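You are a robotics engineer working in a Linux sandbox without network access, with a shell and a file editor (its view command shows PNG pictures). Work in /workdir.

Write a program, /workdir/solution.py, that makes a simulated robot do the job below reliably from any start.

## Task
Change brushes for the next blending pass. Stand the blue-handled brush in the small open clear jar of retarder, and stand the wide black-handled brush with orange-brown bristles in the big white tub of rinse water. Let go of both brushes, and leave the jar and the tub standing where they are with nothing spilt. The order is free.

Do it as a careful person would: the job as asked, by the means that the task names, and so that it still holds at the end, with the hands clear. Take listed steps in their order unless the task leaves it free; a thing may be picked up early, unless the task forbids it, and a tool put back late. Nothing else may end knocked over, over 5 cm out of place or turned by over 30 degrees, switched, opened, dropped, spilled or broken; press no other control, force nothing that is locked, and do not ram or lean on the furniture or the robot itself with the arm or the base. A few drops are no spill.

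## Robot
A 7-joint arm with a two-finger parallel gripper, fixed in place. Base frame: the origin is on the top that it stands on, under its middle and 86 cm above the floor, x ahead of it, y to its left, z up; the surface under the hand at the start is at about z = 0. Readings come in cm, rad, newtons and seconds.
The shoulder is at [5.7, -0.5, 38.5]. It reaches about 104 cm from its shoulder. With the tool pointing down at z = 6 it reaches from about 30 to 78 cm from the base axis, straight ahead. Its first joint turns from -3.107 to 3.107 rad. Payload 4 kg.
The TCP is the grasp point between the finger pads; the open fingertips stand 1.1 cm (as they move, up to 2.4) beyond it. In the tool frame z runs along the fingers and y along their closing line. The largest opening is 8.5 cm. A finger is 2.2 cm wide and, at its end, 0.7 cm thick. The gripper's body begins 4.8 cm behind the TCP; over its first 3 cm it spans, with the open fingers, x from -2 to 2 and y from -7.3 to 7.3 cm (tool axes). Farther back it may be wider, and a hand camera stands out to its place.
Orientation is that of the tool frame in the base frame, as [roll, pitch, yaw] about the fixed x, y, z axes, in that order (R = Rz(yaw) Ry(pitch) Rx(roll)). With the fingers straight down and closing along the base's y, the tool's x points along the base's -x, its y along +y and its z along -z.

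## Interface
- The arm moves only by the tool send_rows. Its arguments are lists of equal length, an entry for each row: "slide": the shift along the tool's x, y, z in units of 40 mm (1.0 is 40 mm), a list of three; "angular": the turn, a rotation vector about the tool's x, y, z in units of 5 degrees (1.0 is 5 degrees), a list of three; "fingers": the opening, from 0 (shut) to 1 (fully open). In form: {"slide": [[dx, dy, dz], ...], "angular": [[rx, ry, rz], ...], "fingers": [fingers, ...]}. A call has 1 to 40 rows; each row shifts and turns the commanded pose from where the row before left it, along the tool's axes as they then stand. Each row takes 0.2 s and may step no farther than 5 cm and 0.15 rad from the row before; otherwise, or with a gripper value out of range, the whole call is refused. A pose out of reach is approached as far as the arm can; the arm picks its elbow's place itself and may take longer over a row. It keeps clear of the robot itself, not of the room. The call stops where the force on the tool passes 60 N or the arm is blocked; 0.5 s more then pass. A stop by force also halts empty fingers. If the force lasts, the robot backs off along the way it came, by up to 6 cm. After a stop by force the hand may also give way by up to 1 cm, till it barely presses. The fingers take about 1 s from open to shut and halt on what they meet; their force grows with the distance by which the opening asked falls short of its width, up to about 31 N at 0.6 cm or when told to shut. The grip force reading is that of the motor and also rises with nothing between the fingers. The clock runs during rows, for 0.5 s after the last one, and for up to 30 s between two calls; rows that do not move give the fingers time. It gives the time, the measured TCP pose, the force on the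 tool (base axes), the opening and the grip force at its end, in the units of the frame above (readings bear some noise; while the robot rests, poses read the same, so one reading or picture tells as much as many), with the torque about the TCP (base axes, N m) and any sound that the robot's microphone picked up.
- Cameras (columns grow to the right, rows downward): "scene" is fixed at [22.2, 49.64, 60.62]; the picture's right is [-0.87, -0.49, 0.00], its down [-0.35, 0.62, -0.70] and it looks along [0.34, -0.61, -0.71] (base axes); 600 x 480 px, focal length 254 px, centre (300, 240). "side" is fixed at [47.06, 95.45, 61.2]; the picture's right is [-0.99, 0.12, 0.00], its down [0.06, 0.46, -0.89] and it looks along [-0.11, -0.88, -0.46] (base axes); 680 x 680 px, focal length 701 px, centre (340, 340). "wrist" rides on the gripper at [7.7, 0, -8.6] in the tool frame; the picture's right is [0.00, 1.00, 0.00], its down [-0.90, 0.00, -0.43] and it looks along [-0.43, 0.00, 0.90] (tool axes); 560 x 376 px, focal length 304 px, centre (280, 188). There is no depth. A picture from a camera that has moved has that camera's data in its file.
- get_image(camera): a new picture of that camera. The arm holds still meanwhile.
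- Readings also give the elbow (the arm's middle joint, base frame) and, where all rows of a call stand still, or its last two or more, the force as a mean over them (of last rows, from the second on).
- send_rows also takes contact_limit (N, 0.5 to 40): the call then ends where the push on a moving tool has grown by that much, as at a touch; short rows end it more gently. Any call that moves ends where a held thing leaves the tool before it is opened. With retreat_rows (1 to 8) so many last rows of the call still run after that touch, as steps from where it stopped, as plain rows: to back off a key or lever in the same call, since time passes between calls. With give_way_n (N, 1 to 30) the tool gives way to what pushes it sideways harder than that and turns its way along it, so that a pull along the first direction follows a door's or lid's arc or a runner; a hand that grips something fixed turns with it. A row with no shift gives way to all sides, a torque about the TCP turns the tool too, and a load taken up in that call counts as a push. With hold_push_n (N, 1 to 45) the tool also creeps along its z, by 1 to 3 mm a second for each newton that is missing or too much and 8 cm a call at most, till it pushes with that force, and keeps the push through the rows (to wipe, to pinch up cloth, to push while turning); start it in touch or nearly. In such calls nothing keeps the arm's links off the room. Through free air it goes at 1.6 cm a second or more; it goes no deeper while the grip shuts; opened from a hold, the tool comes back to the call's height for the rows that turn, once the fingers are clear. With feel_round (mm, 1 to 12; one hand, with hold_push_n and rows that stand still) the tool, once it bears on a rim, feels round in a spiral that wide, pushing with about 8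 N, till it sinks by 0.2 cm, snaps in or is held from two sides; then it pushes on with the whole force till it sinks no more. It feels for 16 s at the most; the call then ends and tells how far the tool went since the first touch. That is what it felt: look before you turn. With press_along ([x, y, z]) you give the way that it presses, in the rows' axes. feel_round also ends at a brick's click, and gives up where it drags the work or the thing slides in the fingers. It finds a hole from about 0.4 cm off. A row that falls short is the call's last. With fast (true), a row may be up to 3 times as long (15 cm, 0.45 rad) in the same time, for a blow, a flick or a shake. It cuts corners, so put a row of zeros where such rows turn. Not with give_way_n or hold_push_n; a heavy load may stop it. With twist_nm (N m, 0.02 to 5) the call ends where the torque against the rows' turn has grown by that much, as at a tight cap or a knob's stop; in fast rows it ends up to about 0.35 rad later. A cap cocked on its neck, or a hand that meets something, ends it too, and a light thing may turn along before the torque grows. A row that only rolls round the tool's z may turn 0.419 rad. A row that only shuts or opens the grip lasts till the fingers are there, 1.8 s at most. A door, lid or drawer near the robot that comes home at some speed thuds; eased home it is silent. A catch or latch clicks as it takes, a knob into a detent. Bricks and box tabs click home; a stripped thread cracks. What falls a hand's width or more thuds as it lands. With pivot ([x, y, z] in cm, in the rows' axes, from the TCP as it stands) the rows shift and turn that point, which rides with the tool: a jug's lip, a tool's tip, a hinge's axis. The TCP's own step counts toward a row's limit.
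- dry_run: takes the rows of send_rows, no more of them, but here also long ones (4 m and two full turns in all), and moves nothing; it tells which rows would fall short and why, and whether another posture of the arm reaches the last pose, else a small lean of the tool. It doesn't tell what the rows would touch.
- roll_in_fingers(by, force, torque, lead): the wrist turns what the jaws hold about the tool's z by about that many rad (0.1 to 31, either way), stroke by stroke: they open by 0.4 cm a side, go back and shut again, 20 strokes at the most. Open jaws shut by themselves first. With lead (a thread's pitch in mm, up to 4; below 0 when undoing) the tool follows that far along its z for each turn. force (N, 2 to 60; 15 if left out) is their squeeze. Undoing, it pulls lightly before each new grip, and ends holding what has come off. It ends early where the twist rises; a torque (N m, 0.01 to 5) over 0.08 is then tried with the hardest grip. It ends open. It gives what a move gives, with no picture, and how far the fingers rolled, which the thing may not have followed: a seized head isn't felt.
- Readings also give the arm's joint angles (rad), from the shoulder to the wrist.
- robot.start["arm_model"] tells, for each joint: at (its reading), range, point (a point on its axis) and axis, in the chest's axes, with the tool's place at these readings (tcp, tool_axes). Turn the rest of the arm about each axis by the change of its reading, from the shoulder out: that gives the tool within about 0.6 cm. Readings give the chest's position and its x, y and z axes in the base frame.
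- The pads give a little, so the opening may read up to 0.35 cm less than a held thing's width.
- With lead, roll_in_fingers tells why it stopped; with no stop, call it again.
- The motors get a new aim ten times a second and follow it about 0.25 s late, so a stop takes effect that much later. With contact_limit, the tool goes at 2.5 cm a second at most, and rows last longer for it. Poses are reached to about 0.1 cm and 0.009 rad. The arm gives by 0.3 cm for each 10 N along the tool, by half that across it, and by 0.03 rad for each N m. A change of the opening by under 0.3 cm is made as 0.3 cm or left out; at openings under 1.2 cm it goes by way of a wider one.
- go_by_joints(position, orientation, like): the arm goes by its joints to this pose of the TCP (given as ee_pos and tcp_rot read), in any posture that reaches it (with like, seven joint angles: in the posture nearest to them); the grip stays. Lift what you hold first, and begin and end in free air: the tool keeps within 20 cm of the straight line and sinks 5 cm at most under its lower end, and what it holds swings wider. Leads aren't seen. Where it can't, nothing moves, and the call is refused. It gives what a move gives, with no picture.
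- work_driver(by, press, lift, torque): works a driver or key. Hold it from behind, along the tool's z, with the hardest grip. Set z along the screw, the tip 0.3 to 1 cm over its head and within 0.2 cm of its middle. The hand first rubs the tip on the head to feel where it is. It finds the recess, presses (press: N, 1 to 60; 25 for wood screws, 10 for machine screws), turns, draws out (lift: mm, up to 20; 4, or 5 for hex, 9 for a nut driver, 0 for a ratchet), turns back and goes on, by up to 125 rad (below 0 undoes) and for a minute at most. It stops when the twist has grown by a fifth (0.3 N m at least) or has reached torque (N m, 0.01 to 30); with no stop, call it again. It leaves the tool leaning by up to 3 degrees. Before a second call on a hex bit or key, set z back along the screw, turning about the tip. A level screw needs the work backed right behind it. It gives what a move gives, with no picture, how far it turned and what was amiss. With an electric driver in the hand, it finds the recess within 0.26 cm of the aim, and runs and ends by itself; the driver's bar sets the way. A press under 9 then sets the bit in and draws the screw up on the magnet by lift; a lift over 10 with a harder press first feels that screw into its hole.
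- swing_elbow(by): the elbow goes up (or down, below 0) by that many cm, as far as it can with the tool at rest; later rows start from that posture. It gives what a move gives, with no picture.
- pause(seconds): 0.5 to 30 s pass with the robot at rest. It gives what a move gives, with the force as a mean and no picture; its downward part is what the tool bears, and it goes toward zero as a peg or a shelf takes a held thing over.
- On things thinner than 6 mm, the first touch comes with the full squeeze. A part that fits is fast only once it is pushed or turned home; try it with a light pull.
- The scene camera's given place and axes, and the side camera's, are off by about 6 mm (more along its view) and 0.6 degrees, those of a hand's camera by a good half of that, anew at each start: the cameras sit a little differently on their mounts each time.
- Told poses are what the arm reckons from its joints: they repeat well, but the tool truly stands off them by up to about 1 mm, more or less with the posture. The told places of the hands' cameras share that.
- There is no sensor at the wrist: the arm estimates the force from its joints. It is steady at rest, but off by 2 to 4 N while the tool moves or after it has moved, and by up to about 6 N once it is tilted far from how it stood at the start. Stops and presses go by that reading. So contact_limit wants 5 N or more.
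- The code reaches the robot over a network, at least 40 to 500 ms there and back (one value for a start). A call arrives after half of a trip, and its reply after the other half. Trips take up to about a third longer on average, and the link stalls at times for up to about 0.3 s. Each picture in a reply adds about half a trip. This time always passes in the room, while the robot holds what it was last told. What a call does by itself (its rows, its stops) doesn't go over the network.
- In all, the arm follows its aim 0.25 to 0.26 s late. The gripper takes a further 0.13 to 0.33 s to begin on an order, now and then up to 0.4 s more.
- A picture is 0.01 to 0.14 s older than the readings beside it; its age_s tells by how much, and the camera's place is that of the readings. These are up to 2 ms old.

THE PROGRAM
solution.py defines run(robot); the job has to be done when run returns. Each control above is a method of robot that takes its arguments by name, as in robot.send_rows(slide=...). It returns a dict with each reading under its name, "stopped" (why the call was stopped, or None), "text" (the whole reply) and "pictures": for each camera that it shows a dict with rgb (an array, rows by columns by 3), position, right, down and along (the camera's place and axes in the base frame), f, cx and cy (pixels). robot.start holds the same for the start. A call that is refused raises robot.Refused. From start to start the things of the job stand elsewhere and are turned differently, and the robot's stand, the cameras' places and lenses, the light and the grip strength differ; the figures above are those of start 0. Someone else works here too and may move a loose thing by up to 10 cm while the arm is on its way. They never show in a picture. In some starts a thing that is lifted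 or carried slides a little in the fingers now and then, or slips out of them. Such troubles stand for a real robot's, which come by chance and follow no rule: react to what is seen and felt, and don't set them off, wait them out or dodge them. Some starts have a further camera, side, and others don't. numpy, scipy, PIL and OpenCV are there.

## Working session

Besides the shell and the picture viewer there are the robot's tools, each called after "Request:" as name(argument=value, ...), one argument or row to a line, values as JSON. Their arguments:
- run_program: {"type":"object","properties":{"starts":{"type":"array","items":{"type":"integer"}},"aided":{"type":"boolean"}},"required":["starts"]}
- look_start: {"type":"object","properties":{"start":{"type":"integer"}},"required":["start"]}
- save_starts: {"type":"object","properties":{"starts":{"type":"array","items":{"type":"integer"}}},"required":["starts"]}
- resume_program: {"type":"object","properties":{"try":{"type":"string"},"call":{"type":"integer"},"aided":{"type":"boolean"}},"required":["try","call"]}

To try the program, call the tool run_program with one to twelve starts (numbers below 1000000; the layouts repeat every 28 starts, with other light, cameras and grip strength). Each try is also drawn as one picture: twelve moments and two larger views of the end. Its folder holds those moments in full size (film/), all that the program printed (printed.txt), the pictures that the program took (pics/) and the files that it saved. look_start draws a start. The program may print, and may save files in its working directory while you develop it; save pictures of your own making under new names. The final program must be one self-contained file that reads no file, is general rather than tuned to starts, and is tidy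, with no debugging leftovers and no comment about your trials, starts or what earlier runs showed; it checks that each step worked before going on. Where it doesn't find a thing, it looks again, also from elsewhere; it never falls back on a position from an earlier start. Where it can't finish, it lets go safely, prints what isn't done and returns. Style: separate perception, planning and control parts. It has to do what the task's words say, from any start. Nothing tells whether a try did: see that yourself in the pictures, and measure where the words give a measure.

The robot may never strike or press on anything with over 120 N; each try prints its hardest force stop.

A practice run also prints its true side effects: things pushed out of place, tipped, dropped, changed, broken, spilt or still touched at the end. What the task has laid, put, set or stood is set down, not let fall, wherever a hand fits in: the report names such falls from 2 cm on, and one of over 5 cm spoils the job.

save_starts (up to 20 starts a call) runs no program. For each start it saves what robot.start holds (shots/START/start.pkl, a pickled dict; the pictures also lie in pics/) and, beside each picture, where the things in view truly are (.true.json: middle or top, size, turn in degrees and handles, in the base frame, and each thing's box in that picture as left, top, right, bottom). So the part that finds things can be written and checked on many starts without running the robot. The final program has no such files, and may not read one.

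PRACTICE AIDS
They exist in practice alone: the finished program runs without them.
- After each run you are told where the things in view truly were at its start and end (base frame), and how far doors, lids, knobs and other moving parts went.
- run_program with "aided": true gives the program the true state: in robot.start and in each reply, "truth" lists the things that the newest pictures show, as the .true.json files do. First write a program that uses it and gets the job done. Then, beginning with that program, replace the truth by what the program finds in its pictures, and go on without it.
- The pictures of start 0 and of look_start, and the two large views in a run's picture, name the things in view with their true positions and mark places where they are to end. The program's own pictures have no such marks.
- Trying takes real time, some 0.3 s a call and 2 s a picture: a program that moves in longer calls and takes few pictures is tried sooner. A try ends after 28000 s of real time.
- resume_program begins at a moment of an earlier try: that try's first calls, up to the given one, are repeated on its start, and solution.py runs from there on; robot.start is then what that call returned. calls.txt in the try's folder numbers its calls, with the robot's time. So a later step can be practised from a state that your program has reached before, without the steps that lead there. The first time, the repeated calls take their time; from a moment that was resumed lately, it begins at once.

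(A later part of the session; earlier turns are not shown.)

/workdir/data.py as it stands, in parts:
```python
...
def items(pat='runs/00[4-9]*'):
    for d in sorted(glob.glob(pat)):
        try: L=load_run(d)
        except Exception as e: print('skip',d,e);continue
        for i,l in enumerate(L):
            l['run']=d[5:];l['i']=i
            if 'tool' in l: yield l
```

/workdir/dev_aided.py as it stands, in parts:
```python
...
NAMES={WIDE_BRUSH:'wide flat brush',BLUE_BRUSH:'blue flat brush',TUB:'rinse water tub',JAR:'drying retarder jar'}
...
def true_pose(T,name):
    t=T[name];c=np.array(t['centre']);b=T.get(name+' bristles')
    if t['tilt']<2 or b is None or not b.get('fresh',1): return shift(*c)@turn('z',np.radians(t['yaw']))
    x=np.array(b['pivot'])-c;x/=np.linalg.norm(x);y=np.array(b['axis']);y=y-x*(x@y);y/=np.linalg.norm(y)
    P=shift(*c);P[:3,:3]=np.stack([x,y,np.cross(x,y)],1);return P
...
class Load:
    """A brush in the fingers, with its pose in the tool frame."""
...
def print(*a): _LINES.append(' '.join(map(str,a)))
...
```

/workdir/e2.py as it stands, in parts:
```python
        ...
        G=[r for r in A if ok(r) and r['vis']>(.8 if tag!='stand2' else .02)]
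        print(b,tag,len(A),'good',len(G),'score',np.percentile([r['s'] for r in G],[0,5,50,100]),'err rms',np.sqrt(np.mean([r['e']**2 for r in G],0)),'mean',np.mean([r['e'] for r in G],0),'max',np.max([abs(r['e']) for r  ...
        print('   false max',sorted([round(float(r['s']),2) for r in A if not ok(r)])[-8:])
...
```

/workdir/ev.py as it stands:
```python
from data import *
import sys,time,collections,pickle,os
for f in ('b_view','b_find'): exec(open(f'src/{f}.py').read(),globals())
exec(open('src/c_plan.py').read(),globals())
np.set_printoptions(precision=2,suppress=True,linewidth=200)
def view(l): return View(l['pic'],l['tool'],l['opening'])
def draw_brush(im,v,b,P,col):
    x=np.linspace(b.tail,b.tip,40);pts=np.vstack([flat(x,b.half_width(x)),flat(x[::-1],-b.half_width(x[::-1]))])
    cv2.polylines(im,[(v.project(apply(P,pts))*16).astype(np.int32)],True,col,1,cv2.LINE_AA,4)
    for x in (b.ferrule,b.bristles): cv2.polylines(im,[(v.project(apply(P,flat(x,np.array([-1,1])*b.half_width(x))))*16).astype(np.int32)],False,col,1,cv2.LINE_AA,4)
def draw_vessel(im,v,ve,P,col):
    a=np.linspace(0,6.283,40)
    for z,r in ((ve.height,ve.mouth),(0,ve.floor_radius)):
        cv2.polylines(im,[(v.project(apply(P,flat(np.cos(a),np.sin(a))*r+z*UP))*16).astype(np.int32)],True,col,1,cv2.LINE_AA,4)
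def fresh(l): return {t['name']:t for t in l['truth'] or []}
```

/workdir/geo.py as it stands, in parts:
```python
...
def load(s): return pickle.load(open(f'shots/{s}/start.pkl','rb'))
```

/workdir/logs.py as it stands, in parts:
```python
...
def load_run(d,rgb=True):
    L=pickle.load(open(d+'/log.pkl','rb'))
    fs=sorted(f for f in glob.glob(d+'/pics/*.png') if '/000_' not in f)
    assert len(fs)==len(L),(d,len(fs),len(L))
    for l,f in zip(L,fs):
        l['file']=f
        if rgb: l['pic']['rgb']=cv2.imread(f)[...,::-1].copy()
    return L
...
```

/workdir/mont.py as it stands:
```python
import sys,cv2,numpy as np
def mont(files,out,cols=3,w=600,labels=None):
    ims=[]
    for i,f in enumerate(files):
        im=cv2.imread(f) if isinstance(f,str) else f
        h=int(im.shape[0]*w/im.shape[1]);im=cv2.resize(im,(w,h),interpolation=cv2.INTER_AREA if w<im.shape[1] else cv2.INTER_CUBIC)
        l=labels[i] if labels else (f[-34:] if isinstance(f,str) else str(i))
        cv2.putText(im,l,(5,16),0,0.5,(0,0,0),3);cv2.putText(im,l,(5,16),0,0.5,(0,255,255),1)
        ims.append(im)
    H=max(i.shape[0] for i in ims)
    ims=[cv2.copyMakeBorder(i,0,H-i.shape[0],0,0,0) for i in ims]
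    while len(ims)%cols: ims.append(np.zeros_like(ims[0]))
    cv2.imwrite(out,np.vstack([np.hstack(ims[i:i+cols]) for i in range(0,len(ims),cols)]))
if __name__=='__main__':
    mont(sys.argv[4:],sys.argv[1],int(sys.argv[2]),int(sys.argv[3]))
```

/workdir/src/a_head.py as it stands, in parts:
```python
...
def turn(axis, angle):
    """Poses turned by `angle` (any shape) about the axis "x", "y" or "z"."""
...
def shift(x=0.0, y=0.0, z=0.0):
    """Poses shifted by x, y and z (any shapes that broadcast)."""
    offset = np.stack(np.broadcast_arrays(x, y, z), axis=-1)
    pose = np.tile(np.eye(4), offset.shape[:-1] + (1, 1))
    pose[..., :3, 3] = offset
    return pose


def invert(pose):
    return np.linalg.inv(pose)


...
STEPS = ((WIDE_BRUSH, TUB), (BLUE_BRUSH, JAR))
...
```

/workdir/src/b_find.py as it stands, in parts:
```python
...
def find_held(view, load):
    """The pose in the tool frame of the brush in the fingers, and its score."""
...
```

View /workdir/v/a.png

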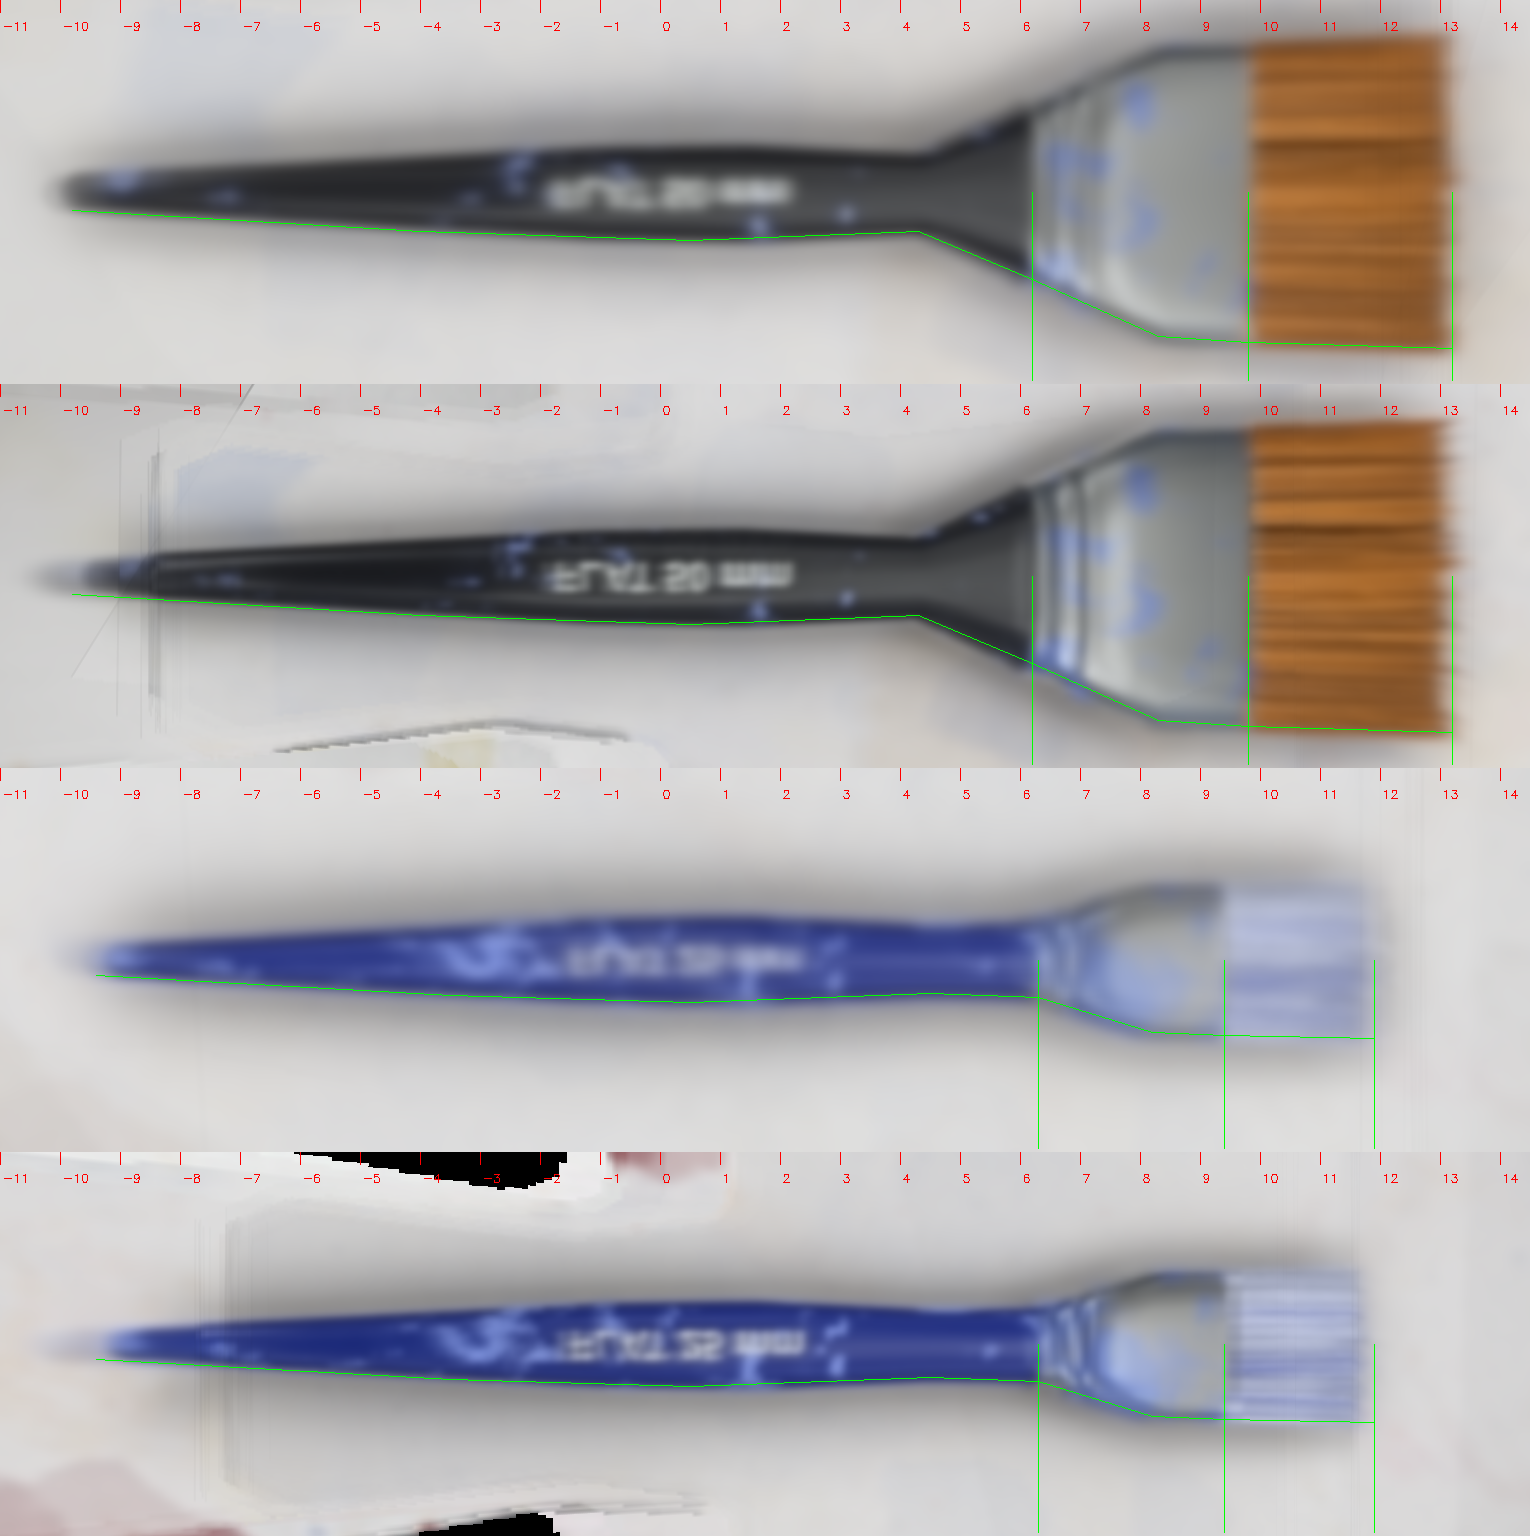

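```bash
cd /workdir && sed -i "s/^        print(b,tag,len(A),'good'/        if not G: continue\n        print(b,tag,len(A),'good'/" e2.py && OMP_NUM_THREADS=1 timeout 570 python3 e2.py | head -70
cat > e3.py <<'E'
from ev import *
from multiprocessing import Pool
cv2.setNumThreads(1)
L=[l for l in items(sys.argv[1] if len(sys.argv)>1 else 'runs/00[4-9]*') if l['tag'] in ('lifted','lay','stand1','stand2','stand3') and l['load']]
def f(i):
    l=L[i];v=view(l);b=[b for b,_ in STEPS if b.name==l['load'][0]][0];T=fresh(l)
    if NAMES[b] not in T or NAMES[b]+' bristles' not in T or T[NAMES[b]]['centre'][2]<3: return None
    Q=true_pose(T,NAMES[b]);prior=l['load'][1]
    if (invert(v.tool)@Q)[:3,1]@prior[:3,1]<0: Q=Q@turn('x',np.pi)
    if i%2: prior=prior@turn('y',np.random.default_rng(i).normal(0,.1))@shift(np.random.default_rng(i+1).normal(0,.8))
    t=time.time();P,s=find_held(v,Load(b,prior));t=time.time()-t
    D=invert(Q@shift(b.tip))@v.tool@P@shift(b.tip)
    return dict(run=l['run'],i=l['i'],tag=l['tag'],b=b.name,P=P,Q=Q,s=s,t=t,e=np.r_[D[:3,3],Rotation.from_matrix(D[:3,:3]).as_rotvec(degrees=True)])
if __name__=='__main__':
  with Pool(2) as p: R=[r for r in p.map(f,range(len(L)),4) if r]
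  pickle.dump(R,open('v/e3.pkl','wb'))
  print('time',np.mean([r['t'] for r in R]),np.max([r['t'] for r in R]))
  for b,_ in STEPS:
    for tag in ('lifted','lay','stand1','stand2','stand3'):
        G=[r for r in R if r['b']==b.name and r['tag']==tag]
        print(b.name,tag,len(G),'score',np.percentile([r['s'] for r in G],[0,5,50,100]),'sd',np.std([r['e'] for r in G],0),'mean',np.mean([r['e'] for r in G],0))
        for r in G:
            if np.abs(r['e'][:3]).max()>1.0: print('     ',r['run'],r['i'],'s %.2f'%r['s'],r['e'])
E
OMP_NUM_THREADS=1 timeout 570 python3 e3.py | head -70
```

```text
time 0.15349213993964503 0.30020618438720703
rinse tub survey 130 good 18 score [0.84 0.89 1.01 1.1 ] err rms [0.31 0.36] mean [-0.06 -0.01] max [0.57 0.78]
   false max [0.42, 0.42, 0.43, 0.43, 0.43, 0.43, 0.44, 0.46]
rinse tub vessel 18 good 18 score [0.97 1.   1.12 1.21] err rms [0.26 0.25] mean [ 0.09 -0.05] max [0.48 0.49]
   false max []
rinse tub stand1 18 good 17 score [0.74 0.77 0.83 0.87] err rms [0.32 0.22] mean [-0.01  0.08] max [0.91 0.48]
   false max []
rinse tub check 18 good 18 score [1.01 1.01 1.07 1.18] err rms [0.34 0.22] mean [ 0.27 -0.02] max [0.56 0.61]
   false max []
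retarder jar survey 130 good 20 score [0.82 0.84 0.97 1.06] err rms [0.55 0.31] mean [-0.18 -0.02] max [1.06 0.63]
   false max [0.58, 0.63, 0.65, 0.65, 0.67, 0.68, 0.69, 0.9]
      006_start10 1 s 0.90 vis 1.00 [1.61 0.33]
retarder jar vessel 18 good 18 score [0.87 0.9  1.09 1.16] err rms [0.35 0.22] mean [0.16 0.02] max [0.85 0.37]
   false max []
retarder jar stand1 18 good 15 score [0.59 0.62 0.74 0.8 ] err rms [0.62 0.32] mean [0.22 0.17] max [1.07 0.69]
   false max [0.0, 0.71, 0.73]
      005_start13 25 s 0.71 vis 1.00 [ 1.9  -0.16]
      006_start4 51 s 0.73 vis 1.00 [ 1.55 -0.17]
retarder jar stand2 17 good 15 score [0.16 0.18 0.39 0.47] err rms [0.65 0.22] mean [-0.32  0.12] max [1.12 0.45]
   false max [0.29, 0.32]
retarder jar check 17 good 17 score [0.69 0.74 0.86 0.92] err rms [0.31 0.25] mean [0.17 0.05] max [0.6  0.54]
   false max []
time 0.22443391836207846 0.26409196853637695
wide brush lifted 31 score [0.63 0.64 0.78 0.92] sd [0.55 0.25 0.62 3.77 3.41 0.74] mean [ 0.22 -0.17 -0.02 -0.15  0.09 -0.32]
      006_start15 14 s 0.83 [ 1.04 -0.52 -0.89 -0.6   2.36 -1.85]
      006_start3 10 s 0.63 [ -0.36   0.01   2.53  -0.35 -12.83  -1.33]
wide brush lay 11 score [0.29 0.33 0.48 0.67] sd [0.76 0.33 1.05 4.69 3.9  1.07] mean [ 0.1  -0.06  1.02  1.29 -5.39 -0.51]
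      004_start0 15 s 0.41 [ 0.84 -0.54  1.79 10.08 -8.74 -2.13]
      005_start7 13 s 0.29 [  2.15   0.77   3.24  -9.58 -12.43   1.5 ]
      006_start15 11 s 0.67 [-0.3  -0.32  1.19  2.88 -7.12 -1.1 ]
      006_start3 11 s 0.67 [ -0.08   0.02   2.54   1.66 -11.02  -1.03]
wide brush stand1 18 score [0.79 0.79 0.83 0.9 ] sd [0.3  0.14 0.33 1.55 0.78 0.32] mean [ 0.37 -0.17 -0.08  0.58  1.76 -0.1 ]
wide brush stand2 18 score [0.8  0.8  0.84 0.9 ] sd [0.28 0.17 0.33 1.18 0.66 0.44] mean [ 0.32 -0.17 -0.02 -0.03  1.72 -0.19]
wide brush stand3 17 score [0.65 0.73 0.82 0.88] sd [0.26 0.18 0.32 1.   0.62 0.59] mean [ 0.36 -0.18 -0.13 -0.65  1.77 -0.2 ]
blue brush lifted 29 score [0.58 0.64 0.78 0.89] sd [0.65 0.22 1.4  3.16 6.38 0.74] mean [ 0.5  -0.19 -0.75  0.55  2.59 -0.55]
      004_start0 28 s 0.58 [ 1.62 -0.13  0.43 -2.76 -0.24 -0.03]
      004_start0 32 s 0.59 [ 0.86 -0.25 -6.16  4.43 25.45 -2.19]
      005_start1 60 s 0.76 [-0.16 -0.4   1.28 -6.03 -9.77 -2.27]
      005_start13 24 s 0.80 [ 0.51 -0.16 -1.4   1.95  6.55 -1.3 ]
      005_start2 28 s 0.71 [ 1.5   0.19 -1.57 -2.23  7.47  0.27]
      005_start27 28 s 0.83 [ 1.05  0.   -1.07  4.77  3.48 -0.15]
      006_start12 20 s 0.78 [ 1.99 -0.43 -4.29  0.87 17.88 -1.01]
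      006_start3 45 s 0.79 [ 0.97 -0.69 -1.36  4.56  5.76 -1.81]
      006_start6 53 s 0.80 [ 1.    0.04 -1.07  2.41  3.52  0.29]
blue brush lay 10 score [0.55 0.58 0.75 0.88] sd [0.34 0.16 0.39 3.59 2.1  0.66] mean [-0.13 -0.11  0.19 -0.09 -2.25 -0.07]
blue brush stand1 17 score [0.49 0.56 0.71 0.83] sd [0.63 0.27 0.67 2.33 3.11 0.9 ] mean [ 0.78 -0.19 -0.86 -1.06  3.56 -0.38]
      004_start0 33 s 0.58 [ 1.95 -0.02 -1.29 -6.83  3.35  0.09]
      005_start27 29 s 0.71 [ 0.19 -0.15 -2.86 -0.55 14.55 -0.7 ]
      006_start10 74 s 0.73 [ 1.1  -0.66 -0.94 -3.32  4.32 -0.98]
      006_start14 28 s 0.82 [ 1.24 -0.12 -1.22 -2.41  3.01 -0.22]
      006_start5 21 s 0.67 [ 1.22  0.07 -0.87  0.99  2.03  0.51]
      006_start6 54 s 0.83 [ 2.2   0.09 -1.78  0.15  6.17  0.59]
blue brush stand2 17 score [0.59 0.59 0.67 0.8 ] sd [0.88 0.25 1.46 3.89 6.27 0.84] mean [ 0.75 -0.11 -1.05 -2.26  4.47 -0.05]
      004_start0 34 s 0.66 [  1.95  -0.07  -1.18 -10.17   4.2   -0.05]
      005_start13 26 s 0.62 [ 0.49  0.12 -1.56 -2.84  6.01  0.56]
      005_start27 30 s 0.70 [ 0.24  0.   -2.86 -0.72 14.6   0.17]
      006_start14 29 s 0.76 [ 1.24 -0.06 -1.18 -2.15  3.13  0.35]
      006_start19 22 s 0.77 [ 2.16  0.11 -2.41  1.59  9.5   0.81]
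      006_start4 52 s 0.60 [ 0.22 -0.06 -4.51 -2.53 20.76  0.36]
      006_start6 55 s 0.80 [ 1.24  0.25 -0.9   0.03  3.87  1.16]
      006_start8 30 s 0.79 [ 2.92 -0.26 -3.61 -7.81 12.96  0.48]
blue brush stand3 16 score [0.65 0.65 0.73 0.82] sd [0.51 0.24 0.59 2.94 2.   1.06] mean [ 0.54 -0.11 -0.45 -1.31  1.81 -0.22]
      005_start1 76 s 0.79 [ 1.03 -0.24 -0.43  0.99  1.71 -0.31]
      005_start13 27 s 0.65 [ 0.58  0.1  -1.38  1.77  4.99  0.57]
      006_start14 30 s 0.79 [ 1.22 -0.02 -1.18 -5.43  2.91  0.16]
      006_start6 56 s 0.82 [ 1.21  0.21 -1.05 -2.    3.94  1.01]
      006_start8 31 s 0.78 [ 1.38 -0.12 -1.44  0.9   3.88  0.11]
```

```bash
cd /workdir && cat > show3.py <<'E'
from ev import *
from mont import mont
R={(r['run'],r['i']):r for r in pickle.load(open('v/e3.pkl','rb'))}
ims=[];lab=[]
for a in sys.argv[1:]:
    run,i=a.split(':');l=load_run('runs/'+run)[int(i)];r=R[run,int(i)];b=[b for b,_ in STEPS if b.name==r['b']][0];v=view(l)
    k=4;im=cv2.resize(l['pic']['rgb'][...,::-1],None,fx=k,fy=k,interpolation=cv2.INTER_CUBIC);v2=view(l);v2.focal*=k;v2.centre=(v2.centre+.5)*k-.5
    draw_brush(im,v2,b,v.tool@r['P'],(0,255,0));draw_brush(im,v2,b,r['Q'],(0,0,255))
    ims.append(im[:230*k,220*k:340*k]);lab.append(a[4:]+' %.2f'%r['s'])
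mont(ims,'v/a.png',4,480,lab)
E
python3 show3.py 004_start0:32 006_start12:20 005_start27:29 006_start6:54 006_start4:52 006_start8:30 006_start14:28 005_start7:13
```

```text
(no output)
```

View /workdir/v/a.png

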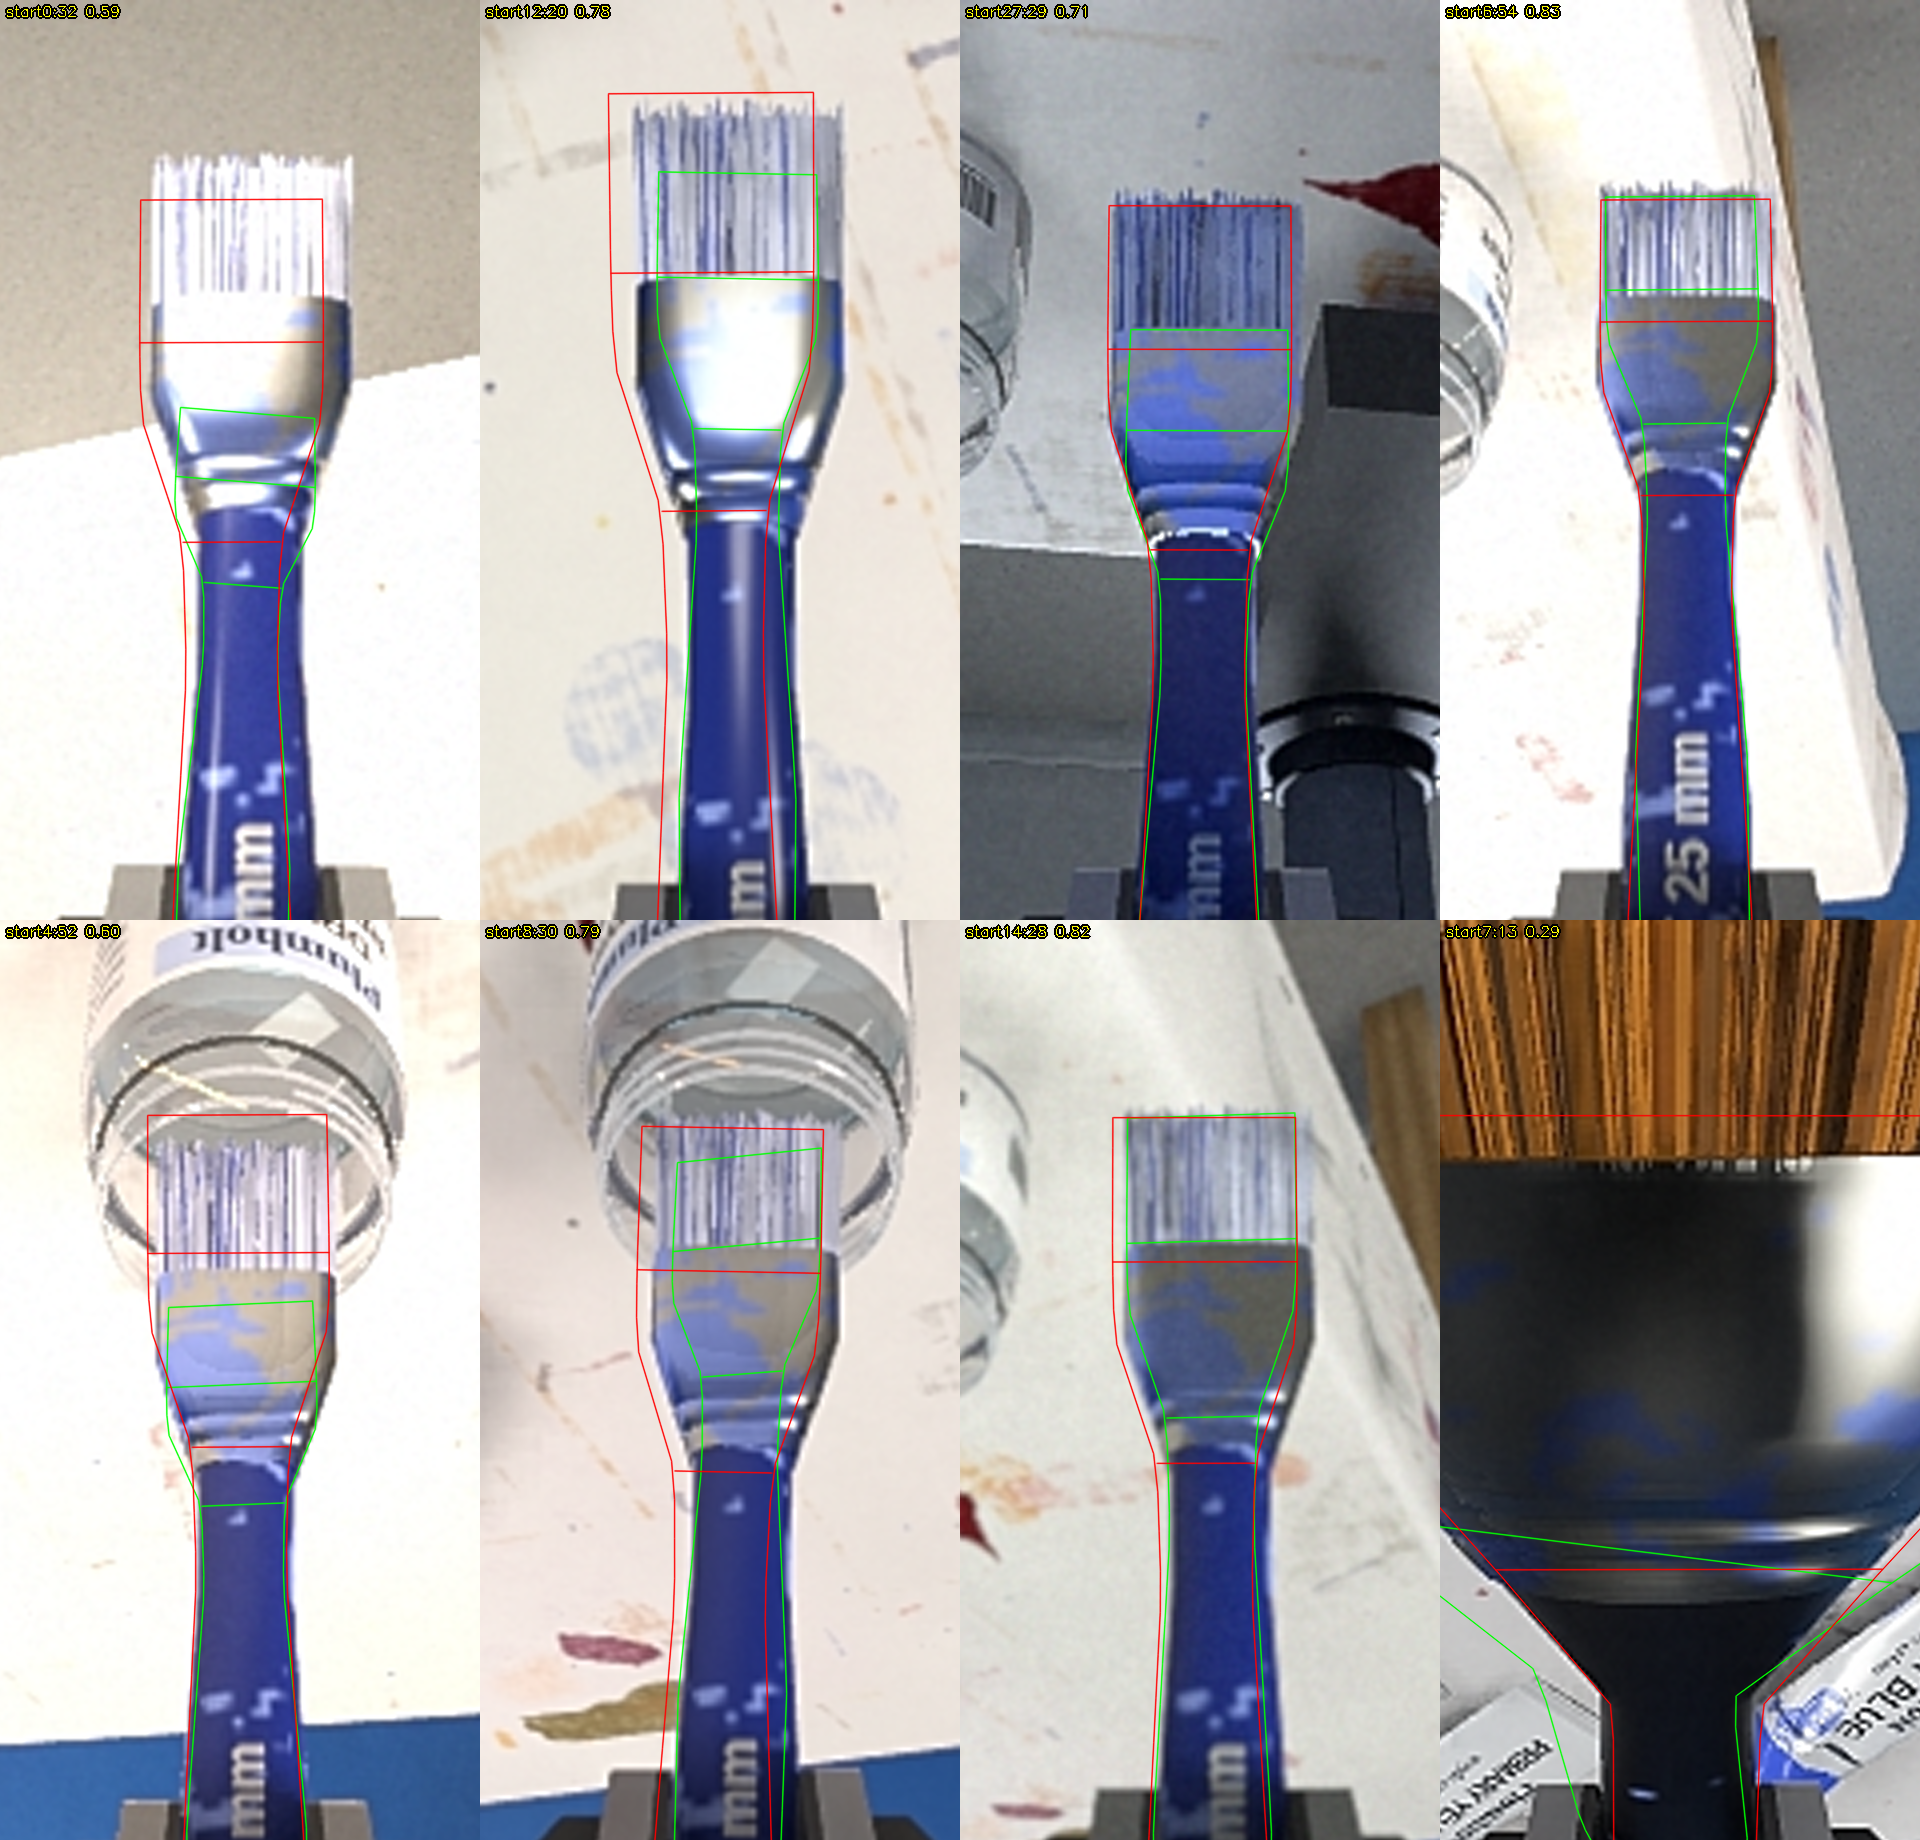

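```bash
cd /workdir && cat > t6.py <<'E'
from ev import *
from mont import mont
ims=[];lab=[]
for run in ('006_start4','006_start5','006_start10'):
    L=load_run('runs/'+run,False)
    for tag in ('stand3','down','away','check'):
        for l in L:
            if l['tag']==tag: ims.append(l['file']);lab.append(run[4:]+' '+tag)
mont(ims,'v/a.png',4,480,lab)
E
python3 t6.py
```

```text
(no output)
```

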